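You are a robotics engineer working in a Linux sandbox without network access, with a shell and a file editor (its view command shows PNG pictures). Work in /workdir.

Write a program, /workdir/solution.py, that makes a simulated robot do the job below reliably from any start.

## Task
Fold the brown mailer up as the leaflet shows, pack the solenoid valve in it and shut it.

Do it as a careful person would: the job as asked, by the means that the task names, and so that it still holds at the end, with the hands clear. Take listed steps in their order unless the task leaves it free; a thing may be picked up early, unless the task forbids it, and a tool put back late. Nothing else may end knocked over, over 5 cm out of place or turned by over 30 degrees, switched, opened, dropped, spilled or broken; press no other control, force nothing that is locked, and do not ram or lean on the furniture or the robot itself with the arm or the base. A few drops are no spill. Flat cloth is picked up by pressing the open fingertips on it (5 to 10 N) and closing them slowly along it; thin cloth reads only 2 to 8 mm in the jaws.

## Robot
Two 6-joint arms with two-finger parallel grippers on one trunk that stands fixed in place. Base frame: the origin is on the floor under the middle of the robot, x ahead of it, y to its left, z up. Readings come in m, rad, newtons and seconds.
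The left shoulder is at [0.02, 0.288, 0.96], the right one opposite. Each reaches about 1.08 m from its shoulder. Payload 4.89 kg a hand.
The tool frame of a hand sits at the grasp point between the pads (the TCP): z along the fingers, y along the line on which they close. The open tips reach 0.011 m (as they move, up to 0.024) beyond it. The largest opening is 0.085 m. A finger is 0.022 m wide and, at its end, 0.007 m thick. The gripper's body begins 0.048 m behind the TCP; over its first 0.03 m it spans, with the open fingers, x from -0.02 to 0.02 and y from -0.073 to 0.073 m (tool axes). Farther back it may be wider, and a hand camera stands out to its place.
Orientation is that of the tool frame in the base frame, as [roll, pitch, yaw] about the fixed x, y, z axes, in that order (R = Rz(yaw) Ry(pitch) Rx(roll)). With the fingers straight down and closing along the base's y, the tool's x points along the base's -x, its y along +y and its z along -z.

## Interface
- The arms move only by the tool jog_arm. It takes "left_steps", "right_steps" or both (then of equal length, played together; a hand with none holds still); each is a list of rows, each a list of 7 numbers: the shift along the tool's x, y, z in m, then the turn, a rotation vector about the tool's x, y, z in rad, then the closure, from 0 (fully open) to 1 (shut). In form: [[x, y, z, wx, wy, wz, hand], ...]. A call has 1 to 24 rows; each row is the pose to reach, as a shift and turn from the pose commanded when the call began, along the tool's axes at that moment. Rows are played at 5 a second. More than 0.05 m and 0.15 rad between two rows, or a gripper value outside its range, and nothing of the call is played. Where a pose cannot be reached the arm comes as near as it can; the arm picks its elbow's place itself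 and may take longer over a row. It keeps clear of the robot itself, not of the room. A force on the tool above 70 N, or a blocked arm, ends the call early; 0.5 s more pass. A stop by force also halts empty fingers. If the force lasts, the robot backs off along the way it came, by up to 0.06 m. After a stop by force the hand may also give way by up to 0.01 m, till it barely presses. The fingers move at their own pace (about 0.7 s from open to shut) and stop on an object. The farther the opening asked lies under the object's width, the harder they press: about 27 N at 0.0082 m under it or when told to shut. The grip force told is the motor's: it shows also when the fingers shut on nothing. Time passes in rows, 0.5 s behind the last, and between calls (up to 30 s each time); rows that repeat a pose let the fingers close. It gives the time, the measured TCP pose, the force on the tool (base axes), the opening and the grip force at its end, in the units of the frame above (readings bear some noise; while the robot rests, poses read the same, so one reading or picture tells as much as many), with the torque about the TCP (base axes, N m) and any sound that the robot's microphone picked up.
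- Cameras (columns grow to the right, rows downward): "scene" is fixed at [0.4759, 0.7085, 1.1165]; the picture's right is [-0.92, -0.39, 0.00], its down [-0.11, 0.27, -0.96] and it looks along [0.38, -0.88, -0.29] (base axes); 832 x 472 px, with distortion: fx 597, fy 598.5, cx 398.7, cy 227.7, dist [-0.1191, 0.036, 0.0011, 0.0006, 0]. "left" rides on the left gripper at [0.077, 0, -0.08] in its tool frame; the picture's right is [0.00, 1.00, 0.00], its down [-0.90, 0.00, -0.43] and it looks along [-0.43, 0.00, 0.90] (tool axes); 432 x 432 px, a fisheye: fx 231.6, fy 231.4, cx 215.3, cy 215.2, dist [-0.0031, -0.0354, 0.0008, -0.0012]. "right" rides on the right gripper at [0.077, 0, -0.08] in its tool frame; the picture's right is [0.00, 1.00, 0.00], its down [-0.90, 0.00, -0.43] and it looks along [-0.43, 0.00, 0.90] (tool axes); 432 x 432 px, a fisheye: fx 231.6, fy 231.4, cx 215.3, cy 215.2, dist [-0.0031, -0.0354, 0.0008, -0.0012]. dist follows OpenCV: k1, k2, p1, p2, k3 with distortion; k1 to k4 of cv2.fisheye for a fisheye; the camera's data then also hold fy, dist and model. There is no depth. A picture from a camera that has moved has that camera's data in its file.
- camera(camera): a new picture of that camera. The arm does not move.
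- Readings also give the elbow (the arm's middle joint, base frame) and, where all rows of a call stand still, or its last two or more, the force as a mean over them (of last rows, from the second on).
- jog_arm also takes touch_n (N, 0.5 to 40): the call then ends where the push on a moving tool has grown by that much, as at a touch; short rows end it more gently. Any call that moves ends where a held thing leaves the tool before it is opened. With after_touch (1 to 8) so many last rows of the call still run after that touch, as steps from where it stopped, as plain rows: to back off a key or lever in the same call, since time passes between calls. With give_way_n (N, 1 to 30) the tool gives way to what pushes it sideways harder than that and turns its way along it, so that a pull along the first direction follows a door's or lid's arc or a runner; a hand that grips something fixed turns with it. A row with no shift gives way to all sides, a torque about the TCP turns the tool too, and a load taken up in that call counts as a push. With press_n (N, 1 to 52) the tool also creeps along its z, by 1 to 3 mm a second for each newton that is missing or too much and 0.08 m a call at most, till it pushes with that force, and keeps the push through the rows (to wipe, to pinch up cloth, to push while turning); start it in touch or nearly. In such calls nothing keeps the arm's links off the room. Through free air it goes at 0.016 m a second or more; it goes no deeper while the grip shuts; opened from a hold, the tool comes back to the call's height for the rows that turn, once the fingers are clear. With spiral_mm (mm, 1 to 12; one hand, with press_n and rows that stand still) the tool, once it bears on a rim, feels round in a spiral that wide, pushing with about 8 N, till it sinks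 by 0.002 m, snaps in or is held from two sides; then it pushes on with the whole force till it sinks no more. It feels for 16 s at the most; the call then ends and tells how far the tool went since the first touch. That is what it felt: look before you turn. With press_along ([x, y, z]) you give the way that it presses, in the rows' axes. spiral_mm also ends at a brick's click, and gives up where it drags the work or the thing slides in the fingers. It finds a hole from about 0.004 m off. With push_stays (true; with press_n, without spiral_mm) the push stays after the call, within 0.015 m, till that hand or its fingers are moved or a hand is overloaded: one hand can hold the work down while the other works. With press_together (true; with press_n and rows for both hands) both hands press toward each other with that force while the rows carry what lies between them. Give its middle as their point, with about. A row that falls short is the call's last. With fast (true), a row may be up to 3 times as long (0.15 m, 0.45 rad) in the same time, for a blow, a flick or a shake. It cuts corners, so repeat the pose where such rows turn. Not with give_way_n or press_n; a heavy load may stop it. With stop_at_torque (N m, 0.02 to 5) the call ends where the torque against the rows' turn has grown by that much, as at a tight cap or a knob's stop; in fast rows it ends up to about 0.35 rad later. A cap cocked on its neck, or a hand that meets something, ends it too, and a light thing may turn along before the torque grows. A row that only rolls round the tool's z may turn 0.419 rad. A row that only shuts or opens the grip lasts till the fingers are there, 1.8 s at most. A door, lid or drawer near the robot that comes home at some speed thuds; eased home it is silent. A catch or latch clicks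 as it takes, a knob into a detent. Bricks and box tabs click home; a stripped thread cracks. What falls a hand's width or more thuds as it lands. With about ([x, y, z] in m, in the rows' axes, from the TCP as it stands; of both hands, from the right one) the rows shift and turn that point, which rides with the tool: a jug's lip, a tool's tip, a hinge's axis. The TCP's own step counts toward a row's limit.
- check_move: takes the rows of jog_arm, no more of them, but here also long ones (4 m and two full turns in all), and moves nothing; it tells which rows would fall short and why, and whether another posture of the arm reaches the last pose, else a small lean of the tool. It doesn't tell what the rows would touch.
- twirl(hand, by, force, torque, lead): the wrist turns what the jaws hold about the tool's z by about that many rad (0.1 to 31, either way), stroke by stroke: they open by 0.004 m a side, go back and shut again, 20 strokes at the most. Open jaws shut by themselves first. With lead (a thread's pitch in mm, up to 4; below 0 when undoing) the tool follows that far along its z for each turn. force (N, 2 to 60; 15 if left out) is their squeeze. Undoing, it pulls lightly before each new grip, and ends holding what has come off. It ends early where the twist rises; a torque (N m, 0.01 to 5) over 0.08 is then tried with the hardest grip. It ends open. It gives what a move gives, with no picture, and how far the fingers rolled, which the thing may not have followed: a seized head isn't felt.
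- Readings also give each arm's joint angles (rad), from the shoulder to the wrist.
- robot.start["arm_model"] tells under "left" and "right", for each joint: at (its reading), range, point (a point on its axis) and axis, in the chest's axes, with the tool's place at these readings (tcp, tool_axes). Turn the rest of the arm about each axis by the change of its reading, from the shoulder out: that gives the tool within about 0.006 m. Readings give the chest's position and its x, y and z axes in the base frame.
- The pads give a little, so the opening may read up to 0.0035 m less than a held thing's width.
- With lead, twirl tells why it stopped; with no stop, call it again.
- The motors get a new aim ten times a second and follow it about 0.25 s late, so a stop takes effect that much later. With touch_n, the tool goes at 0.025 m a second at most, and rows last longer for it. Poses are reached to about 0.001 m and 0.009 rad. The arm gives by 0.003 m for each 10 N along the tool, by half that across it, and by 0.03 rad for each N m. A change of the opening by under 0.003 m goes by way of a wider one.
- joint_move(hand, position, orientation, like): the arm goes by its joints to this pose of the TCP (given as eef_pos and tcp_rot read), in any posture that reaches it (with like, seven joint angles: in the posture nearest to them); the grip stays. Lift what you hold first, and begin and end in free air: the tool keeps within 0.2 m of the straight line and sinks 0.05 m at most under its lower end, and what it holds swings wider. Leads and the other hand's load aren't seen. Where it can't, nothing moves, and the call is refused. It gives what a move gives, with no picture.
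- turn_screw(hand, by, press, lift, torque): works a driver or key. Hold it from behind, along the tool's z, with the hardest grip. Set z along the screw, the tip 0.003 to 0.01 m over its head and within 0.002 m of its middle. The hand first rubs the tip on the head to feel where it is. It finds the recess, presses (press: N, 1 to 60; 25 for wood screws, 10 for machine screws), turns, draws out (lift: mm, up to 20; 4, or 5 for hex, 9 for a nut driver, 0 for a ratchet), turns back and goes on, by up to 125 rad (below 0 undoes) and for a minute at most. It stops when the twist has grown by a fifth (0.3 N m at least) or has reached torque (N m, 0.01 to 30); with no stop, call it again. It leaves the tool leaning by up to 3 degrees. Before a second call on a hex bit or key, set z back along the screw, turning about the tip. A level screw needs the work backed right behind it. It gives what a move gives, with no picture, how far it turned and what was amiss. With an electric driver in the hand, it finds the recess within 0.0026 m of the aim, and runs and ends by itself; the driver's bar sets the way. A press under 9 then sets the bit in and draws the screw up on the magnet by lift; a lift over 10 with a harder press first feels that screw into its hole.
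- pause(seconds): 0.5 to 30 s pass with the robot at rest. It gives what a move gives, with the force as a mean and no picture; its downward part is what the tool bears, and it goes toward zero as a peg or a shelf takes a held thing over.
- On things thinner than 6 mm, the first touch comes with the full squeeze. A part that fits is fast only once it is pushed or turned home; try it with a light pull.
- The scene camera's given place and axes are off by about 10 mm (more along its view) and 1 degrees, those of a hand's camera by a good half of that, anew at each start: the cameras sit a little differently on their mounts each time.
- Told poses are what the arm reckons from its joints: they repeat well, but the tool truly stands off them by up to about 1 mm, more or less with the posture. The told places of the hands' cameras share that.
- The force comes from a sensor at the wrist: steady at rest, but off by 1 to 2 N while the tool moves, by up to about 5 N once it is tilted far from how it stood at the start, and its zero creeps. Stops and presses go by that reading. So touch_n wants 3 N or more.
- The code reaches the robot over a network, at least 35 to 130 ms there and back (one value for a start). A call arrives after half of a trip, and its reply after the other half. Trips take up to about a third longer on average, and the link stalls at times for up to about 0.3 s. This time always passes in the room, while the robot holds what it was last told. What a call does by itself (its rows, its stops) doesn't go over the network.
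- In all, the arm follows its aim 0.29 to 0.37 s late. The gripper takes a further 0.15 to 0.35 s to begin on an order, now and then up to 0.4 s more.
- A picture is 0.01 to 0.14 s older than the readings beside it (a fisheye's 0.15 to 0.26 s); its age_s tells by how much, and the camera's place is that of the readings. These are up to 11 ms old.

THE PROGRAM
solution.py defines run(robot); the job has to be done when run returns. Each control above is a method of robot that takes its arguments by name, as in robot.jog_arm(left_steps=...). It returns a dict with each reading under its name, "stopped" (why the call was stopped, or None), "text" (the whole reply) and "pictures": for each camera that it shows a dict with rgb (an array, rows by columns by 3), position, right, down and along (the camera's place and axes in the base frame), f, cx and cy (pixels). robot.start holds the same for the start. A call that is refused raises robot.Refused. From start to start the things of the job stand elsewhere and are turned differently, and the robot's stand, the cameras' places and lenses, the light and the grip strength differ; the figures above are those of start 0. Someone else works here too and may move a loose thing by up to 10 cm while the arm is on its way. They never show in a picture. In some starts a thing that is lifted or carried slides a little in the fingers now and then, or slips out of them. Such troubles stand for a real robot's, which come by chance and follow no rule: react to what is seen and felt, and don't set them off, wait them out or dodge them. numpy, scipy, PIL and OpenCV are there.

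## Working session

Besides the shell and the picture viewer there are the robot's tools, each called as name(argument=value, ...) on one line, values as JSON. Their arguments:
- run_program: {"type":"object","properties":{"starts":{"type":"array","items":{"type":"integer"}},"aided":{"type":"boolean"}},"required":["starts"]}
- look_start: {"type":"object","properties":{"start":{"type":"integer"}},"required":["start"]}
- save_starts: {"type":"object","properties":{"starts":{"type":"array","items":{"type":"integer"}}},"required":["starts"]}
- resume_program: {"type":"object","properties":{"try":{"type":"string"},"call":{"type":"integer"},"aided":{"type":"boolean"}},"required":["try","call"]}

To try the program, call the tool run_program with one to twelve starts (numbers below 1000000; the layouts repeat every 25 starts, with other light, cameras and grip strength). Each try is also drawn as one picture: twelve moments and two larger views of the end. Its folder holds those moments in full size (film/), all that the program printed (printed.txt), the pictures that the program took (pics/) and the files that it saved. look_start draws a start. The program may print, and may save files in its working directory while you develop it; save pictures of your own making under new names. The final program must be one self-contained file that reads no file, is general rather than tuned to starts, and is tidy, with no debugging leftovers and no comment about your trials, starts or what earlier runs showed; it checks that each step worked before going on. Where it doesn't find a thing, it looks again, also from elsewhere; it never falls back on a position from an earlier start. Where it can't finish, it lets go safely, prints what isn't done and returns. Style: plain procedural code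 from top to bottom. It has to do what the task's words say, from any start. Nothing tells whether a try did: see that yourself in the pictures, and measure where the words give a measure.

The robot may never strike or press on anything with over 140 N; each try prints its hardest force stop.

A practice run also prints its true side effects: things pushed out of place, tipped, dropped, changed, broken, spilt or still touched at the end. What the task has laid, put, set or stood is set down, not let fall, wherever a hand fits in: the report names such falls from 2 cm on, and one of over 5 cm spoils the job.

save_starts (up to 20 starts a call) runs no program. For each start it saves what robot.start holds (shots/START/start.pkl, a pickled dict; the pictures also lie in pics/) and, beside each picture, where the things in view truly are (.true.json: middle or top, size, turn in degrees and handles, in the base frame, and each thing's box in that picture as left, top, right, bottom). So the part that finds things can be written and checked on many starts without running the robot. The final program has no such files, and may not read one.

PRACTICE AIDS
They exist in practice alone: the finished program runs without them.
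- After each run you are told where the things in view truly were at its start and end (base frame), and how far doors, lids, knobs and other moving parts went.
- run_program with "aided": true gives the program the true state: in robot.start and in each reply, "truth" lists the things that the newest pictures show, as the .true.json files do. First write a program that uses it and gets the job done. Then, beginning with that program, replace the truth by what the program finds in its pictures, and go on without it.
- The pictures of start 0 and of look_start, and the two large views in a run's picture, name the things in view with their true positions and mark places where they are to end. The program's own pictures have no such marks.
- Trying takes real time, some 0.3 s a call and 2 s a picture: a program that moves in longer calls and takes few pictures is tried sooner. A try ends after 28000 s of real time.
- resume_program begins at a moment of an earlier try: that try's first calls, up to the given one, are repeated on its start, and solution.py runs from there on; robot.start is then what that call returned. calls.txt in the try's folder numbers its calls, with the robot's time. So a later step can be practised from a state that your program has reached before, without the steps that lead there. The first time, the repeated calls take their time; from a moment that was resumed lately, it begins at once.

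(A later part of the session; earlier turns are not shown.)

```bash
cd /workdir && wc -l src/*.py && cat src/a_motion.py src/b_model.py
```

```text
  193 src/a_motion.py
   88 src/aided.py
   66 src/b_model.py
  213 src/c_vision.py
  403 src/d_steps.py
   92 src/dbg.py
  232 src/e_run.py
   27 src/r.py
   42 src/x.py
 1356 total
"""Folds the mailer, packs the solenoid valve in it and shuts it.

The blank is slid to the table's front edge, where a finger can get under its panels.
Places on it are given in mm in its own frame M: x to the right, y towards the lid, z up from the table.
A pose is a pair: the tool frame in the base frame, and the closure of the fingers.
"""
import re
from types import SimpleNamespace

import cv2
import numpy as np
from scipy.spatial.transform import Rotation

TABLE = 0.740
OPENING = 85.4
HANDS = ('left', 'right')
SIGN = {'left': -1, 'right': 1}
OTHER = {'left': 'right', 'right': 'left'}
UP = np.array([0, 0, 1.0])
RIGHT_SHOULDER = np.array([0.06, -0.42, TABLE])

S = SimpleNamespace()


class Failed(Exception):
    """A step cannot be finished."""


# ---------------------------------------------------------------- geometry

def unit(v):
    return np.asarray(v, float) / np.linalg.norm(v)


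def rot(axis, degrees):
    return Rotation.from_rotvec(unit(axis) * np.radians(degrees)).as_matrix()


def frame(R=np.eye(3), p=(0, 0, 0)):
    T = np.eye(4)
    T[:3, :3], T[:3, 3] = R, p
    return T


def lying(x, y, yaw):
    """The frame of a thing that lies on the table."""
    return frame(rot(UP, yaw), [x, y, TABLE])


def yaw_of(T):
    return np.degrees(np.arctan2(T[1, 0], T[0, 0]))


def wrap(degrees):
    return (degrees + 180) % 360 - 180


def to_base(M, mm):
    return np.asarray(mm, float) / 1000 @ M[:3, :3].T + M[:3, 3]


def to_local(M, points):
    return (np.asarray(points, float) - M[:3, 3]) @ M[:3, :3] * 1000


def gap(A, B):
    return np.linalg.norm(A[:3, 3] - B[:3, 3]), Rotation.from_matrix(A[:3, :3].T @ B[:3, :3]).magnitude()


def between(A, B, t):
    turn = Rotation.from_matrix(A[:3, :3].T @ B[:3, :3]).as_rotvec()
    return frame(A[:3, :3] @ Rotation.from_rotvec(turn * t).as_matrix(), A[:3, 3] + t * (B[:3, 3] - A[:3, 3]))


# ---------------------------------------------------------------- hand poses

def tip_reach(width):
    """How far (mm) the fingertips stand beyond the TCP at an opening."""
    return np.sqrt(57.5 ** 2 - (width / 2 - 5.7) ** 2) - 33


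def lean(side, tilt, roll=0):
    """Tool axes of a hand that leans towards the azimuth `side`; at roll 0 its camera is on the low side."""
    return rot(UP, side) @ rot([0, 1, 0], tilt) @ np.diag([1.0, -1, -1]) @ rot(UP, roll)


def sided(hand, side, tilt, roll=0):
    """lean() as written for the right hand, mirrored for the left."""
    return lean(side, tilt, roll) if hand == 'right' else lean(180 - side, tilt, -roll)


def tool(M, tip, axes, width=0):
    """The pose with the middle of the fingertips at `tip`."""
    return M @ frame(axes, (np.asarray(tip, float) - axes[:, 2] * tip_reach(width)) / 1000), 1 - width / OPENING


def touch(M, point, normal, axes):
    """The pose in which the shut fingertips just touch a plane."""
    x, y, z = np.abs(unit(normal) @ axes)
    return tool(M, np.asarray(point, float) + unit(normal) * (11 * x + max(7.5 * y, 13.5 * y - 10 * z)), axes)


def raised(pose, mm):
    return frame(p=UP * mm / 1000) @ pose[0], pose[1]


def drawn(pose, mm):
    return pose[0] @ frame(p=-UP * mm / 1000), pose[1]


def opened(pose, width):
    return pose[0], 1 - width / OPENING


# ---------------------------------------------------------------- moving

def measured(hand):
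    return frame(Rotation.from_euler('xyz', S.last[hand + '_tcp_rot']).as_matrix(), S.last[hand + '_eef_pos'])


def opening(hand):
    return S.last[hand + '_width'] * 1000


def tip_height(hand):
    return (to_base(measured(hand), UP * tip_reach(opening(hand)))[2] - TABLE) * 1000


def resync(hand):
    S.aim[hand] = measured(hand), S.aim[hand][1]


def interpolate(ways, step):
    """Rows that take the hands through their poses together, in steps that jog_arm accepts."""
    rows, at = [], {hand: S.aim[hand] for hand in ways}
    for i in range(max(map(len, ways.values()))):
        to = {hand: way[min(i, len(way) - 1)] for hand, way in ways.items()}
        gaps = np.array([gap(at[hand][0], to[hand][0]) for hand in ways])
        count = max(1, int(np.ceil((gaps / [step / 1000, 0.14]).max() - 0.01)))
        for t in np.arange(1, count + 1) / count:
            rows.append({hand: (between(at[hand][0], to[hand][0], t), at[hand][1] + t * (to[hand][1] - at[hand][1])) for hand in ways})
        at = to
    return rows


def as_step(hand, pose):
    T = np.linalg.inv(S.aim[hand][0]) @ pose[0]
    return [*T[:3, 3].tolist(), *Rotation.from_matrix(T[:3, :3]).as_rotvec().tolist(), float(np.clip(pose[1], 0, 1))]


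def move(step=40, rest=0, carrying=False, **options):
    """Takes `left` and `right` through a pose or a list of poses; False where a touch or a lost load ended it."""
    ways = {hand: options.pop(hand) for hand in HANDS if hand in options}
    rows = interpolate({hand: way if isinstance(way, list) else [way] for hand, way in ways.items()}, step)
    rows += rows[-1:] * rest
    while rows:
        rows = interpolate({hand: [row[hand] for row in rows] for hand in ways}, step)
        call, rows = rows[:24], rows[24:]
        S.last = S.robot.jog_arm(**{hand + '_steps': [as_step(hand, row[hand]) for row in call] for hand in ways}, **options)
        note()
        S.clicks += ''.join(re.findall('heard:.*', S.last['text'])).count('click')
        S.aim.update(call[-1])
        stopped = S.last['stopped']
        for hand in ways:
            if stopped or 'press_n' in options or hand + ' hand out of reach' in S.last['text']:
                resync(hand)
        if not stopped:
            continue
        lost = 'left the tool' in stopped
        if lost and not carrying:
            rows = call[max(1, int(re.search(r'row (\d+)', stopped)[1]) - 1):] + rows
        elif lost or 'touch_n' in options:
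            return False
        else:
            raise Failed('an arm was stopped: ' + stopped)
    return True


def wait(seconds):
    S.last = S.robot.pause(seconds=seconds)
    note()


def press(hand, newtons):
    """Presses straight down, and keeps doing so until the hand is moved."""
    down = S.aim[hand][0][:3, :3].T @ -UP
    move(**{hand: S.aim[hand]}, rest=6, press_n=newtons, push_stays=True, press_along=down.tolist())


def let_go(hand, mm=25):
    """Lifts a pressing hand; the arm's give is gone then, so its aim is known again."""
    move(**{hand: raised(S.aim[hand], mm)}, rest=2)
    resync(hand)


# ---------------------------------------------------------------- the mailer's shape

THICK = 3


def mirrored(half):
    return half + [(-x, y) for x, y in half[::-1]]


def mailer_parts():
    """name -> (parent, a point of the crease, its axis, outline when flat)"""
    parts = {'base': (None, None, None, mirrored([(93.2, -54), (93.2, 54)])),
             'front wall': ('base', (0, -54), (-1, 0, 0), mirrored([(90, -108.6), (90, -54)])),
             'back wall': ('base', (0, 54), (1, 0, 0), mirrored([(90, 54), (90, 108.5)])),
             'lid': ('back wall', (0, 108.5), (1, 0, 0), mirrored([(82, 108.5), (82, 213.5)])),
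             'tuck flap': ('lid', (0, 213.5), (1, 0, 0), mirrored([(78, 213.5), (78, 242), (75.5, 251.5), (68.5, 258.7), (59, 261.3)]))}
    ear = [(90, 57.2), (135, 57.2), (139.8, 61), (139.8, 91.5), (115, 106.3), (90, 107.2)]
    sides = {'front ear': ('front wall', 90, [(x, -y) for x, y in ear]),
             'back ear': ('back wall', 90, ear),
             'outer wall': ('base', 93.2, [(93.2, -55.3), (148.2, -55.3), (148.2, 55.3), (93.2, 55.3)]),
             'wall top': ('outer wall', 148.2, [(148.2, -51.5), (155, -51.5), (155, 51.5), (148.2, 51.5)]),
             'inner wall': ('wall top', 155, [(155, -51.5), (207.6, -48.7), (207.6, 48.7), (155, 51.5)]),
             'wing': ('lid', 82, [(82, 111.5), (92, 114.5), (102, 121.5), (111, 131.5), (120, 143.5), (128, 156), (128, 191), (82, 207)])}
    for side, s in SIGN.items():
        for name, (parent, x, outline) in sides.items():
            parent = f'{side} {parent}' if parent in sides else parent
            parts[f'{side} {name}'] = parent, (s * x, 0), (0, -s, 0), [(s * a, b) for a, b in outline]
    return parts


def shape(parts):
    """Adds points along each part's rim, with the rim's outward direction."""
    model = {}
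    for name, (parent, point, axis, outline) in parts.items():
        corners = np.array(outline, float)
        rim, outward = [], []
        for a, b in zip(corners, np.roll(corners, -1, 0)):
            count = int(np.linalg.norm(b - a) / 4) + 1
            normal = unit([b[1] - a[1], a[0] - b[0], 0])
            rim += [[*(a + (b - a) * (i + 0.5) / count), 0] for i in range(count)]
            outward += [normal * np.sign(normal[:2] @ (a - corners.mean(0)))] * count
        model[name] = SimpleNamespace(parent=parent, point=point, axis=axis, corners=corners, rim=np.array(rim), outward=np.array(outward))
    return model


MAILER = shape(mailer_parts())


def part_frames(M, fold):
    """For each part, what takes its flat coordinates (mm) to the base frame."""
    frames = {}
    for name, part in MAILER.items():
        if part.parent is None:
            frames[name] = M @ np.diag([0.001, 0.001, 0.001, 1]) @ frame(p=UP * THICK / 2)
        elif name in fold:
            R, p = rot(part.axis, fold[name]), np.array([*part.point, 0.0])
            frames[name] = frames[part.parent] @ frame(R, p - R @ p)
        else:
            frames[name] = frames[part.parent]
    return frames


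def placed(F, points):
    return points @ F[:3, :3].T + F[:3, 3]
```

```bash
cd /workdir && cat src/c_vision.py
```

```text
# ---------------------------------------------------------------- seeing

TABLE_COLOUR = np.array([79, 111, 112])
HIDDEN, TOP, FLOOR, CARD, GREY = range(5)


def as_view(hand, picture):
    """A hand camera's picture, balanced on the table's colour, with its pixels sorted into classes."""
    rgb = cv2.GaussianBlur(picture['rgb'].astype(np.float32), (0, 0), 0.7) + 1
    contrast = lambda a, b: (rgb[..., a] - rgb[..., b]) / (rgb[..., a] + rgb[..., b])
    teal = (contrast(0, 1) < -0.1) & (abs(contrast(1, 2)) < 0.08) & (rgb[..., 1] > 40)
    if teal.sum() > 2000:
        rgb *= (TABLE_COLOUR / np.median(rgb[teal], 0)).astype(np.float32)
    warm, lit = contrast(0, 2), rgb.max(2) > 25
    kind = np.full(warm.shape, GREY, np.uint8)
    kind[lit & (contrast(0, 1) < -0.09) & (abs(contrast(1, 2)) < 0.08)] = TOP
    kind[lit & (warm > 0.08) & (warm < 0.19) & (rgb[..., 0] < 95)] = FLOOR
    kind[lit & ((warm > 0.22) | (warm > 0.15) & (rgb[..., 0] > 105))] = CARD
    kind[cv2.morphologyEx(np.uint8(kind == GREY), cv2.MORPH_TOPHAT, np.ones((5, 5))) > 0] = HIDDEN
    kind[np.hypot(*(np.indices(warm.shape) - 215)) > 235] = HIDDEN
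    axes = np.column_stack([picture[key] for key in ('right', 'down', 'along')])
    view = SimpleNamespace(hand=hand, told=frame(axes, picture['position']), warm=warm, kind=kind, dist=picture['dist'],
                           focal=np.array([picture['f'], picture['fy']]), centre=np.array([picture['cx'], picture['cy']]))
    inner, tip = opening(hand) / 2 - 3, tip_reach(opening(hand)) + 4
    finger = [(inner, tip), (inner + 19, tip), (inner + 19, tip - 36), (inner + 38, tip - 42), (inner + 45, -90), (-1, -90), (-1, -50), (inner, tip - 44)]
    for side in (-1, 1):
        for x in (-13, 0, 13, 18):
            cv2.fillPoly(kind, [np.int32(project(view, to_base(measured(hand), [(x, side * y, z) for y, z in finger])))], HIDDEN)
    return view


def look(hands=HANDS):
    views = []
    for hand in hands:
        reply = S.robot.camera(camera=hand)
        views.append(as_view(hand, reply['pictures'][hand]))
        keep(hand, reply)
    return views


def camera_frame(view, mounts=None):
    mount = (mounts or S.mounts)[view.hand]
    return view.told @ frame(Rotation.from_rotvec(np.radians(mount[3:])).as_matrix(), mount[:3] / 1000)


def project(view, points, mounts=None):
    C = camera_frame(view, mounts)
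    P = (points - C[:3, 3]) @ C[:3, :3]
    r = np.hypot(P[..., 0], P[..., 1]) + 1e-9
    angle = np.minimum(np.arctan2(r, P[..., 2]), 1.35)
    bent = angle * np.polyval([*view.dist[::-1], 1], angle ** 2)
    return P[..., :2] * (bent / r)[..., None] * view.focal + view.centre


def sample(image, pixels, way=cv2.INTER_NEAREST):
    return cv2.remap(image, pixels.astype(np.float32), None, way)


def table_grid(xs, ys, mm):
    """Points over the table at a height; rows run along y."""
    return np.stack(np.broadcast_arrays(xs[None, :], ys[:, None], TABLE + mm / 1000), -1)


def seen_at(view, points):
    """The pixel classes at points that the camera does not see too obliquely."""
    sight = camera_frame(view)[:3, 3] - points
    return sample(view.kind, project(view, points)) * (np.hypot(sight[..., 0], sight[..., 1]) < 1.6 * sight[..., 2])


def search(views, layers, xs, ys, yaws):
    """Tries a template at every place and turn; a layer is (points in mm, their height, the worth of each pixel class)."""
    cell = (xs[1] - xs[0]) * 1000
    half = int(max(np.linalg.norm(points, axis=1).max() for points, _, _ in layers) / cell) + 2
    wide = [np.arange(-half, len(v) + half) * cell / 1000 + v[0] for v in (xs, ys)]
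    maps = [np.float32(sum(np.array(worth)[seen_at(view, table_grid(*wide, z))] for view in views)) for _, z, worth in layers]
    best = -np.inf, None
    for yaw in yaws:
        score = 0
        for (points, _, _), evidence in zip(layers, maps):
            template = np.zeros((2 * half + 1,) * 2, np.float32)
            cells = np.round(points @ rot(UP, yaw)[:2, :2].T / cell).astype(int) + half
            np.add.at(template, (cells[:, 1], cells[:, 0]), 1)
            score = score + cv2.matchTemplate(evidence, template, cv2.TM_CCORR)
        row, column = np.unravel_index(score.argmax(), score.shape)
        if score[row, column] > best[0]:
            best = score[row, column], lying(xs[column], ys[row], yaw)
    return best[0] / sum(len(points) for points, _, _ in layers), best[1]


def covered(view, frames):
    """The pixels that the mailer covers."""
    mask = np.zeros(view.kind.shape, np.uint8)
    for name, part in MAILER.items():
        for z in (-THICK / 2, THICK / 2):
            cv2.fillPoly(mask, [np.int32(project(view, placed(frames[name], part.rim + z * UP)) * 16)], 1, shift=4)
    return mask


def agreement(views, M, fold):
    frames = part_frames(M, fold)
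    return sum(np.array([0, -1, -1, 1, -0.5])[view.kind[covered(view, frames) > 0]].sum() for view in views)


def outline_matches(view, frames, reach):
    """Where the mailer's silhouette stands against the table: per part, its points, their normals and the edge found along these."""
    mask, eye = covered(view, frames), camera_frame(view)[:3, 3]
    offsets = np.arange(-reach - 3, reach + 3.1, 0.5)
    matches = []
    for name, part in MAILER.items():
        F = frames[name]
        sight = placed(np.linalg.inv(F), eye) - part.rim
        rise = -np.sign(sight[:, 2] * (sight * part.outward).sum(1))[:, None] * UP
        points = part.rim + rise * THICK / 2
        pixels, along, beyond = project(view, placed(F, np.stack([points, points + np.cross(UP, part.outward), points + part.outward + rise])))
        normals = (along - pixels)[:, ::-1] * [1, -1]
        normals *= (np.sign((normals * (beyond - pixels)).sum(1)) / (np.linalg.norm(normals, axis=1) + 1e-9))[:, None]
        line = pixels[:, None] + offsets[None, :, None] * normals[:, None]
        warm, kind = sample(view.warm, line, cv2.INTER_LINEAR), sample(view.kind, line)
        fall = (warm[:, 4:-8] - warm[:, 8:-4]) * ((kind[:, 1:-11] == CARD) & (kind[:, 11:-1] == TOP))
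        peak = (fall * (1 - 0.5 * abs(offsets[6:-6]) / reach)).argmax(1)
        window = np.maximum(warm[:, 5:-7] - warm[:, 7:-5], 0) ** 2 * (abs(np.arange(fall.shape[1]) - peak[:, None]) <= 3)
        found = window @ offsets[6:-6] / (window.sum(1) + 1e-12)
        good = (fall.max(1) > 0.05) & (sample(mask, line[:, len(offsets) // 2 + 5][None])[0] == 0)
        if good.any():
            matches.append((name, points[good], normals[good], (pixels + found[:, None] * normals)[good]))
    return matches


def fit(views, M, fold, slack, calibrate=False):
    """Lays the mailer's silhouette on the pictures; gives its frame, its folds and how many points fit in each picture.

    `slack` tells by how many degrees each fold may be off. With `calibrate` the cameras' mounts are found too.
    """
    names = list(slack)
    spread = np.array([20, 20, 8, *slack.values()] + [5, 5, 5, 0.6, 0.6, 0.6] * 2 * calibrate, float)

    def state(x):
        moved = M @ frame(rot(UP, x[2]), [x[0] / 1000, x[1] / 1000, 0])
        return moved, {**fold, **{name: fold.get(name, 0) + x[3 + i] for i, name in enumerate(names)}}

    def errors(x):
        frames = part_frames(*state(x))
        mounts = dict(zip(HANDS, x[-12:].reshape(2, 6))) if calibrate else None
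        return [((project(view, np.vstack([placed(frames[name], points) for name, points, _, _ in found]), mounts)
                  - np.vstack([m[3] for m in found])) * np.vstack([m[2] for m in found])).sum(1) if found else np.zeros(0)
                for view, found in zip(views, matches)]

    x = np.zeros(len(spread))
    for reach in (12, 10, 7, 5, 3, 3):
        if calibrate:
            S.mounts = dict(zip(HANDS, x[-12:].reshape(2, 6)))
        matches = [outline_matches(view, part_frames(*state(x)), reach) for view in views]
        error = np.concatenate(errors(x))
        slope = np.column_stack([(np.concatenate(errors(x + 0.01 * e)) - error) / 0.01 for e in np.eye(len(x))])
        change = np.zeros(len(x))
        for _ in range(4):
            weight = 0.5 / (1 + ((error + slope @ change) / (reach / 4)) ** 2)
            change = -np.linalg.solve(slope.T * weight @ slope + np.diag(spread ** -2), slope.T * weight @ error + x / spread ** 2)
        x = x + change
    return (*state(x), [int((abs(error) < 1).sum()) for error in errors(x)])


def face_points(part, spacing):
    low, high = part.corners.min(0), part.corners.max(0)
    grid = np.mgrid[low[0] + spacing / 2:high[0]:spacing, low[1] + spacing / 2:high[1]:spacing].reshape(2, -1).T
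    return np.array([[x, y, 0] for x, y in grid if cv2.pointPolygonTest(np.float32(part.corners), (x, y), False) > 0])


def search_mailer(views, fold):
    frames = part_frames(np.eye(4), fold)
    points = np.vstack([placed(frames[name], face_points(part, 5)) for name, part in MAILER.items()]) * 1000
    levels = np.round(points[:, 2] / 15)
    layers = [(points[levels == level, :2], points[levels == level, 2].mean(), [0, -1, -0.5, 1, 0]) for level in np.unique(levels)]
    return search(views, layers, np.arange(0.5, 1.05, 0.005), np.arange(-0.45, 0.45, 0.005), range(0, 360, 5))


def search_valve(views, xs, ys, yaws):
    patch = lambda x, y0, y1: np.mgrid[-x:x + 1:3, y0:y1 + 1:3].reshape(2, -1).T
    barbs, around = patch(36, -18, -12), patch(48, -43, 41)
    away = np.maximum(abs(around[:, 0]) - 17, abs(around[:, 1] + 2) - 28)
    around = around[(away > 5) & (away < 15) & (abs(around[:, 1] + 15) > 11)]
    return search(views, [(patch(15, -28, -4), 27, [0, -1, 0, 1, -0.3]), (patch(13.5, 0, 24), 26, [0, -1, 0, -1, 1]),
                          (barbs[abs(barbs[:, 0]) > 20], 13, [0, -1, 0, 1, -0.3]), (around[::2], 15, [0, 1, -1, -0.8, -1])], xs, ys, yaws)


def span(middle, half, step):
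    return middle + np.arange(-half, half + step / 2, step)


def find_valve(views, enough=0.63):
    """The valve's frame from the picture that shows it best, or None."""
    found = []
    for view in views:
        _, V = search_valve([view], np.arange(S.edge, 1.05, 0.003), np.arange(-0.7, 0.45, 0.003), range(0, 360, 15))
        found.append(search_valve([view], span(V[0, 3], 0.008, 0.001), span(V[1, 3], 0.008, 0.001), span(yaw_of(V), 18, 3)))
    score, V = max(found, key=lambda hit: hit[0])
    log('valve score %.2f' % score)
    return V if score > enough else None


def table_edge(views):
    """Where along x the table's top begins, from cameras that stand over it."""
    xs, ys = np.arange(0.40, 0.85, 0.0005), np.arange(-0.35, 0.35, 0.005)
    found = []
    for view in views:
        pixels = project(view, table_grid(xs, ys, 0))
        warm, kind = sample(view.warm, pixels, cv2.INTER_LINEAR), sample(view.kind, pixels)
        fall = (warm[:, 8:-16] - warm[:, 16:-8]) * ((kind[:, :-24] == FLOOR) & (kind[:, 24:] == TOP))
        edge = xs[12:-12][fall.argmax(1)]
        found += list(edge[(fall.max(1) > 0.1) & (edge < camera_frame(view)[0, 3] - 0.01)])
    return np.median(found) if len(found) > 30 else None
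```

```bash
cd /workdir && cat src/d_steps.py
```

```text
# ---------------------------------------------------------------- sliding the blank

FOLLOW_SHIFT, FOLLOW_TURN, FOLLOW_ONE = 0.68, 0.43, 0.85
SLIDING_PRESS = 12
MIDDLE = [0, 45, 0]


def sliders(middle, angle):
    """Both hands' poses over the blank, 160 mm apart."""
    F = lying(middle[0], middle[1], -90)
    return {hand: touch(F, rot(UP, angle) @ [SIGN[hand] * 80, 0, 4], UP, sided(hand, -50, 20)) for hand in HANDS}


def next_stroke(M, goal):
    """The shift and turn of the blank's middle for one stroke; long turns are made farther from the edge."""
    turn = wrap(yaw_of(goal) - yaw_of(M))
    shift = to_base(goal, MIDDLE) + [0.035 * (abs(turn) > 50), 0, 0] - to_base(M, MIDDLE)
    return shift * min(1, 0.12 / max(np.linalg.norm(shift), 1e-6)), np.clip(turn, -36, 36)


def stroke(M, shift, turn):
    """Two fingertips press on the blank and drag it; it follows only a part of their way."""
    drag, swing = shift / FOLLOW_SHIFT, turn / FOLLOW_TURN
    start = to_base(M, MIDDLE) - (drag - shift) / 2
    start[0] = max(start[0], S.edge + 0.015 + 0.08 * abs(np.sin(np.radians(swing / 2))) - min(drag[0], 0))
    path = [sliders(start + t * drag, (t - 0.5) * swing) for t in np.linspace(0, 1, 9)]
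    down = (path[0]['left'][0][:3, :3].T @ -UP).tolist()
    move(**{hand: [raised(path[0][hand], mm) for mm in (70, 12, 0)] for hand in HANDS})
    move(**path[0], rest=3, press_n=SLIDING_PRESS, press_along=down)
    sunk = {hand: (S.aim[hand][0] - path[0][hand][0])[2, 3] * 1000 for hand in HANDS}
    move(**{hand: [raised(row[hand], sunk[hand]) for row in path[1:]] for hand in HANDS}, press_n=SLIDING_PRESS, press_along=down)
    show('dragged', M)
    move(**{hand: raised(S.aim[hand], 50) for hand in HANDS}, rest=2)
    for hand in HANDS:
        resync(hand)


def drag(M, shift):
    """One fingertip presses on the base and drags the mailer, however far it is folded."""
    at = lambda z: touch(M, [0, 5, z], UP, lean(-90, 14))
    down = (at(0)[0][:3, :3].T @ -UP).tolist()
    move(right=[at(130), at(60), at(5)])
    move(right=at(5), rest=4, press_n=SLIDING_PRESS, press_along=down)
    show('pressed', M)
    move(right=(frame(p=shift / FOLLOW_ONE) @ S.aim['right'][0], 1), step=10, press_n=SLIDING_PRESS, press_along=down)
    show('dragged', M)
    let_go('right', 130)


# ---------------------------------------------------------------- walls and ears

def lookout(M, hand):
    return tool(M, [SIGN[hand] * 175, -30, 165], sided(hand, -30, 25, 60))


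def low_lookout(M, hand):
    """From here a lid that is ajar shows over the side walls."""
    return tool(M, [SIGN[hand] * 175, -55, 85], sided(hand, -10, 32), OPENING)


def hold_base(M, hand, y):
    """The way of a hand that comes to hold the base down."""
    return [touch(M, [SIGN[hand] * x, v, z], UP, sided(hand, -20, 29, 70)) for x, v, z in ((60, -10, 110), (33, y, 60), (33, y, 6))]


def lid_lifter(M, angle):
    """The left fingertips behind the back wall and lid; they work their way in as these rise."""
    a = np.radians(angle)
    keys = [0, 40, 75, 90, 100, 110, 120, 140]
    x, out, behind, side, tilt = (np.interp(angle, keys, values) for values in (
        [-66, -55, -55, -55, -55, -60, -66, -66], [174, 174, 170, 165, 125, 80, 46, 44], [26, 24, 16, 10, 10, 11, 12, 11],
        [172, 175, 172, 150, 150, 150, 155, 165], [60, 60, 60, 58, 55, 48, 42, 35]))
    y, z = 54 + out * np.cos(a) + behind * np.sin(a), 1.5 + out * np.sin(a) - behind * np.cos(a)
    return tool(M, [x, y, max(z, 13)], lean(side, tilt, 180))


def fold_back_wall(M):
    """Pressing the overhanging front down tips the lid up, so that a finger gets under the tuck flap."""
    from_front = lambda y, z: touch(M, [0, y, z], UP, lean(-90, 60))
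    beside = lambda z: tool(M, [-110, 228, z], lean(172, 60, 180))
    move(left=[tool(M, [-160, 100, 110], lean(180, 30, -120)), beside(45), beside(16)], right=[from_front(-80, 80), from_front(-80, 30), from_front(-80, 5)])
    move(right=from_front(-80, -13), step=5)
    show('seesaw', M)
    move(left=lid_lifter(M, 0))
    move(right=[from_front(-80, 25), from_front(10, 25), from_front(10, 5)], step=20)
    show('under', M)
    press('right', 25)
    move(left=[lid_lifter(M, a) for a in (*range(20, 80, 10), *range(80, 146, 5))])
    wait(4)
    show('back', M)
    move(left=[tool(M, [-70, 50, 56], lean(165, 45, 180)), tool(M, [-90, 85, 52], lean(165, 55, 180)), tool(M, [-170, 100, 70], lean(180, 55, 180))], step=20)
    let_go('right')
    move(left=[tool(M, [-200, 40, 110], lean(180, 40, -130)), lookout(M, 'left')], right=[from_front(-30, 60), lookout(M, 'right')])


def front_lifter(M, angle):
    a = np.radians(angle)
    out, behind = (np.interp(angle, [0, 40, 100, 140], values) for values in ([36, 38, 42, 42], [23, 13, 9, 2]))
    return tool(M, [-40, -54 - out * np.cos(a) - behind * np.sin(a), 1.5 + out * np.sin(a) - behind * np.cos(a)], lean(-90, np.interp(angle, [0, 40], [42, 50])))


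def fold_front_wall(M):
    under = raised(front_lifter(M, 0), -22)
    move(left=[tool(M, [-110, -130, 90], lean(-90, 42)), drawn(under, 90), under], right=hold_base(M, 'right', 18))
    press('right', 30)
    move(left=[front_lifter(M, a) for a in (*range(0, 140, 10), 141)])
    wait(4)
    show('front', M)
    move(left=[front_lifter(M, a) for a in range(130, 59, -10)] + [tool(M, [-100, -110, 50], lean(-90, 50))])
    leave_base(M, 'right')


def leave_base(M, holder):
    let_go(holder, 40)
    worker = OTHER[holder]
    move(**{holder: [hold_base(M, holder, 0)[0], lookout(M, holder)], worker: [raised(S.aim[worker], 60), lookout(M, worker)]})


def ear_pusher(M, hand, back, angle, clear=0):
    """The fingertips on the outside of an ear that is folded by `angle`."""
    s, t = SIGN[hand], 1 if back else -1
    wall, a = np.radians([78, angle])
    up, inward, out = np.array([0, t * np.cos(wall), np.sin(wall)]), np.array([0, -t * np.sin(wall), np.cos(wall)]), np.array([s, 0, 0])
    normal = out * np.sin(a) - inward * np.cos(a)
    point = np.array([s * 90, t * 54, 1.5]) + up * 18 + (out * np.cos(a) + inward * np.sin(a)) * 33 + normal * (1.5 + clear)
    side, tilt = (np.interp(angle, [0, 60, 110, 155], values) for values in (
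        ([15, 0, -40, -70], [45, 42, 30, 22]) if back else ([-50, -20, 0, 20], [25, 22, 18, 10])))
    return touch(M, point, normal, sided(hand, side, tilt, 90 + side))


def fold_ears(M, hand):
    """Card springs back by more than a third, so each ear is folded far over and held there."""
    holder = OTHER[hand]
    move(**{holder: hold_base(M, holder, 5), hand: tool(M, [SIGN[hand] * 200, 0, 90], sided(hand, 0, 30, 90))})
    press(holder, 25)
    for back in (True, False):
        start = ear_pusher(M, hand, back, 0, 12)
        move(**{hand: [drawn(start, 70), start] + [ear_pusher(M, hand, back, a) for a in (*range(0, 160, 15), 162)]})
        wait(4)
        show('ear', M)
        move(**{hand: [ear_pusher(M, hand, back, a) for a in range(140, 79, -15)] + [drawn(ear_pusher(M, hand, back, 80), 70)]})
    leave_base(M, holder)


def side_lifter(M, hand, angle, edge):
    """The fingertips under a side flap, where it overhangs the table's edge at y = `edge`."""
    a = np.radians(angle)
    behind = np.interp(angle, [0, 45, 90], [23, 22, 16])
    x, z = 93.2 + 45 * np.cos(a) + behind * np.sin(a), 1.5 + 45 * np.sin(a) - behind * np.cos(a)
    y = np.interp(angle, [20, 60], [min(-44, edge - 13), -35])
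    return tool(M, [SIGN[hand] * x, y, z], sided(hand, np.interp(angle, [0, 90], [-90, -70]), 55))


def raise_side(M, hand):
    holder = OTHER[hand]
    x = SIGN[hand] * 138
    edge = (S.edge - to_base(M, [x, 0, 0])[0]) * 1000
    at = lambda angle: side_lifter(M, hand, angle, edge)
    move(**{holder: hold_base(M, holder, 5), hand: [tool(M, [x, y, z], lean(-90, 55)) for y, z in ((-95, 60), (-78, -28))]})
    press(holder, 25)
    move(**{hand: [raised(at(0), -6)] + [at(a) for a in range(0, 91, 10)]})
    wait(4)
    show('side', M)
    move(**{hand: [at(a) for a in range(80, 39, -10)] + [drawn(at(40), 60)]})
    leave_base(M, holder)


# ---------------------------------------------------------------- rolling the side walls in

ROLL = [(190, 62, 60), (163, 70, 60), (148, 84, 55), (128, 94, 50), (107, 96, 45), (90, 94, 40), (74, 88, 35), (60, 78, 30), (50, 64, 25), (48, 50, 15), (49, 36, 5), (49, 23, 0)]


def roller(M, hand, x, z, tilt, width=48):
    """Jaws astride a side wall, the inner fingertip at (x, z)."""
    s, a = SIGN[hand], np.radians(tilt)
    tip = [s * (x + np.cos(a) * width / 2), 0, z - np.sin(a) * width / 2]
    return tool(M, tip, rot([1, 0, 0], 8) @ sided(hand, 0, tilt, 90), width)


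def on_roof(M, hand, z):
    return touch(M, [SIGN[hand] * 83, 0, z], UP, rot([1, 0, 0], 8) @ sided(hand, 0, 10, 90))


def hold_ears(M, hand):
    """Pushing both ears of one side down stands the front and back wall upright."""
    at = lambda z, width: tool(M, [SIGN[hand] * 90, 0, z], sided(hand, 0, 0), width)
    move(**{hand: [at(110, 44), at(62, 44)]}, rest=1)
    for z, width in ((53, 44), (48, 38), (44, 30), (40, 20)):
        move(**{hand: at(z, width)}, rest=2)
    press(hand, 20)
    show('ears held', M)


def ease_ears(hand):
    """Lets the walls back by a few degrees, or their corners would get under the side wall's top."""
    goal = tip_height(hand) + 4.2
    move(**{hand: raised(S.aim[hand], 9)}, rest=2)
    for _ in range(4):
        if abs(goal - tip_height(hand)) > 0.5:
            move(**{hand: raised(S.aim[hand], goal - tip_height(hand))}, rest=2)


def squeeze_side(M, hand):
    """Closes the jaws on a side wall; the inner fingertip stays near the wall's foot, which rubs on the base."""
    at = lambda width: roller(M, hand, 95.5 - max(width, 10), np.interp(width, [26, 34, 42], [11.5, 15, 21]), 0, width)
    for widest in (42, 26, 26):
        move(**{hand: [at(width) for width in (*range(widest, 9, -4), 5)]}, rest=4)
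        show('squeezed', M)
        if opening(hand) < 12:
            return
        move(**{hand: at(30)}, rest=3)


def roll_side(M, hand):
    """Rolls a side over its ears, squeezes the inner wall upright and presses its tabs into their slots."""
    holder, clicks, first = OTHER[hand], S.clicks, hand == HANDS[0]
    if first:
        hold_ears(M, holder)
    else:
        move(**{holder: [on_roof(M, holder, 110), on_roof(M, holder, 59)]})
        press(holder, 25)
    move(**{hand: [tool(M, [SIGN[hand] * 220, -30, 100], sided(hand, -10, 55, 80), 48), roller(M, hand, *ROLL[0])]})
    move(**{hand: [roller(M, hand, *key) for key in ROLL[1:7]]}, step=10)
    if first:
        ease_ears(holder)
    show('eased', M)
    move(**{hand: [roller(M, hand, *key) for key in ROLL[7:]]}, step=8)
    show('rolled', M)
    squeeze_side(M, hand)
    move(**{hand: roller(M, hand, 75, 12, 0, 30)}, rest=4)
    move(**{hand: [roller(M, hand, 75, 90, 0, 30), on_roof(M, hand, 90)]}, rest=4)
    show('released', M)
    move(**{hand: on_roof(M, hand, 60)})
    press(hand, 20)
    wait(1)
    show('roof', M)
    let_go(hand)
    let_go(holder, 40)
    move(**{h: [raised(S.aim[h], 40), lookout(M, h)] for h in HANDS})
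    return S.clicks > clicks


# ---------------------------------------------------------------- the valve

def valve_grip(V):
    """The grip across the coil: the frame of the fingertips, and the hand's lean towards its camera and across that.

    The camera is turned towards the robot and away from the box; far out, the hand leans back to reach.
    """
    G = lying(*to_base(V, [0, 11, 0])[:2], yaw_of(V))
    if G[:2, 1] @ [1, 0.6] < 0:
        G = G @ frame(rot(UP, 180))
    shoulder = to_local(G, RIGHT_SHOULDER)
    need = np.degrees(np.arcsin(np.clip((np.linalg.norm(shoulder) - 890) / 260, 0, 0.45)))
    pitch, skew = max(15, -need * unit(shoulder)[1]), need * unit(shoulder)[0]
    return SimpleNamespace(frame=G, pitch=pitch, skew=skew, height=6 + 30 * abs(np.sin(np.radians(skew))), middle=to_local(G, V[:3, 3]))


def valve_hand(grip, G, z, width=0, skew=0):
    """The hand with the valve's underside `z` above the table."""
    return opened(tool(G, [0, 0, z + grip.height], rot([0, 1, 0], skew) @ lean(-90, grip.pitch), 30), width)


def pick_valve(V):
    """Grips and lifts the valve after a last look from close by; gives the grip, or None."""
    at = lambda z, width=62: valve_hand(grip, grip.frame, z, width, grip.skew)
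    for _ in range(4):
        grip = valve_grip(V)
        move(right=[at(130), at(35)], rest=2)
        V, before = find_valve(look(['right']), 0.5), V
        if V is not None and gap(V, before)[0] < 0.012 and gap(V, before)[1] < 0.2:
            break
        move(right=at(130))
        if V is None:
            return None
    else:
        return None
    grip = valve_grip(V)
    move(right=at(30))
    if move(right=at(0), touch_n=10):
        move(right=at(0, 0), rest=4, carrying=True)
        show('gripped', V)
        S.carrying = 24 < opening('right') < 36
        if S.carrying and move(right=at(15, 0), carrying=True):
            return grip
    release_valve()
    return None


def release_valve():
    move(right=opened(S.aim['right'], 56), rest=3)
    S.carrying = False
    resync('right')
    move(right=raised(S.aim['right'], 130 - tip_height('right')))


def carry_valve(grip, F, points):
    """Carries the valve through points of the frame F; False if it slipped out."""
    way = [valve_hand(grip, F @ frame(p=[x / 1000, (y - grip.middle[1]) / 1000, 0]), z) for x, y, z in points]
    if move(right=way, step=25, carrying=True) and opening('right') > 24:
        return True
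    release_valve()
    return False


def put_valve(grip, F, way, floor):
    """Carries the valve along `way` and sets it down at the origin of F, on a floor that high."""
    if not carry_valve(grip, F, way + [(0, 0, floor + 14)]):
        return False
    down = raised(S.aim['right'], -15.5)
    for _ in range(2):
        if move(right=down, touch_n=10, carrying=True):
            break
        show('touched', F)
    show('set down', F)
    release_valve()
    return True


# ---------------------------------------------------------------- the lid

def wing_pusher(M, hand, angle, clear=0):
    s, a = SIGN[hand], np.radians(angle)
    normal = np.array([s * np.sin(a), np.cos(a), 0])
    point = np.array([s * (82 + 33 * np.cos(a)), 56 - 33 * np.sin(a), 116]) + normal * (1.5 + clear)
    side = np.interp(angle, [0, 60, 110, 155], [20, 0, -40, -65])
    return touch(M, point, normal, sided(hand, side, 45, 90 + side))


def fold_wing(M, hand):
    """One hand pinches the upright lid while the other folds a wing far over."""
    holder = OTHER[hand]
    pinch = lambda z, width: tool(M, [SIGN[holder] * 35, 56, z], sided(holder, 0, 25), width)
    start = wing_pusher(M, hand, 0, 18)
    move(**{holder: [raised(lookout(M, holder), 70), pinch(240, 72), pinch(148, 72)],
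            hand: [tool(M, [SIGN[hand] * 190, 30, 175], sided(hand, 0, 35, 90)), drawn(start, 70), start]})
    move(**{holder: pinch(148, 0)}, rest=5)
    show('pinched', M)
    move(**{hand: [wing_pusher(M, hand, a) for a in (*range(0, 160, 15), 166)]})
    wait(4)
    show('wing', M)
    move(**{hand: [wing_pusher(M, hand, a) for a in range(150, 79, -15)] + [drawn(wing_pusher(M, hand, 80), 70)]})
    move(**{holder: [pinch(148, 60)] * 3 + [pinch(240, 60), raised(lookout(M, holder), 70), lookout(M, holder)], hand: lookout(M, hand)})


def heading(angle):
    """The direction that leans by `angle` from upright towards the front."""
    return rot([1, 0, 0], angle) @ UP


def on_flap(lid, flap, along, off=0):
    return np.array([0, 55, 56]) + 105 * heading(lid) + along * heading(lid + flap) + off * heading(lid + flap - 90)


def astride(tilt):
    return rot([1, 0, 0], tilt) @ lean(0, 0)


def backstop(M, y):
    return touch(M, [0, y, 43], [0, 1, 0], lean(160, 45, -70))


def crease_flap(M):
    """The right hand pinches the tuck flap, bends it in and then bends the lid forward with it."""
    pinch = lambda lid, flap, width=0, along=10: tool(M, on_flap(lid, flap, along), astride(lid + flap), width)
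    brace = lambda z: touch(M, [-89, -25, z], UP, lean(180, 25, -90))
    move(right=[raised(lookout(M, 'right'), 70), pinch(0, 0, 72, 75), pinch(0, 0, 72)], left=[brace(120), brace(90), brace(59)])
    press('left', 20)
    move(right=pinch(0, 0), rest=5)
    show('flap pinched', M)
    move(right=[pinch(*key) for key in ((-3, 10), (-8, 25), (-10, 45), (-10, 60), (-10, 80), (-10, 101))])
    wait(2)
    show('flap', M)
    move(right=pinch(3, 88), step=20)
    let_go('left', 20)
    move(left=lookout(M, 'left'))
    move(right=[pinch(*key) for key in ((15, 76), (30, 61), (40, 52), (48, 45))], step=20)
    wait(2)
    move(right=[pinch(35, 55), pinch(25, 56)], step=20)
    move(right=[pinch(25, 56, 30)] * 3 + [pinch(25, 56, 30, 75), lookout(M, 'right')])


def shut_lid(M):
    """With the left hand behind the box, the right straddles the lid's corner: one finger bends the flap in, the other lowers the lid."""
    at = lambda point, tilt: tool(M, point + heading(tilt - 90) * 22, astride(tilt), 44)
    tuck = [at(on_flap(lid, flap, 35, 1.5), tilt) for lid, flap, tilt in (
        (24, 57, 8), (36, 68, 8), (45, 85, 8), (50, 102, 10), (54, 112, 18), (60, 112, 24), (65, 110, 28))]
    home = [at([0, y, z], tilt) for y, z, tilt in ((-49, 66, 21), (-54, 65, 14), (-56, 65, 7), (-58, 64, 0), (-58, 58, 0))]
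    move(left=[tool(M, [-140, 90, 90], lean(160, 45, -70)), backstop(M, 80), backstop(M, 62)], right=[raised(lookout(M, 'right'), 50), raised(tuck[0], 50), raised(tuck[0], 15)])
    move(left=backstop(M, 50), step=5)
    move(right=tuck, step=6)
    show('tucked', M)
    move(right=home, step=4)
    press('right', 12)
    wait(5)
    show('shut', M)
    tucked = tip_height('right') < 58
    let_go('right', 40)
    move(left=[backstop(M, 80), raised(backstop(M, 80), 80), lookout(M, 'left')], right=lookout(M, 'right'))
    wait(5)
    return tucked
```

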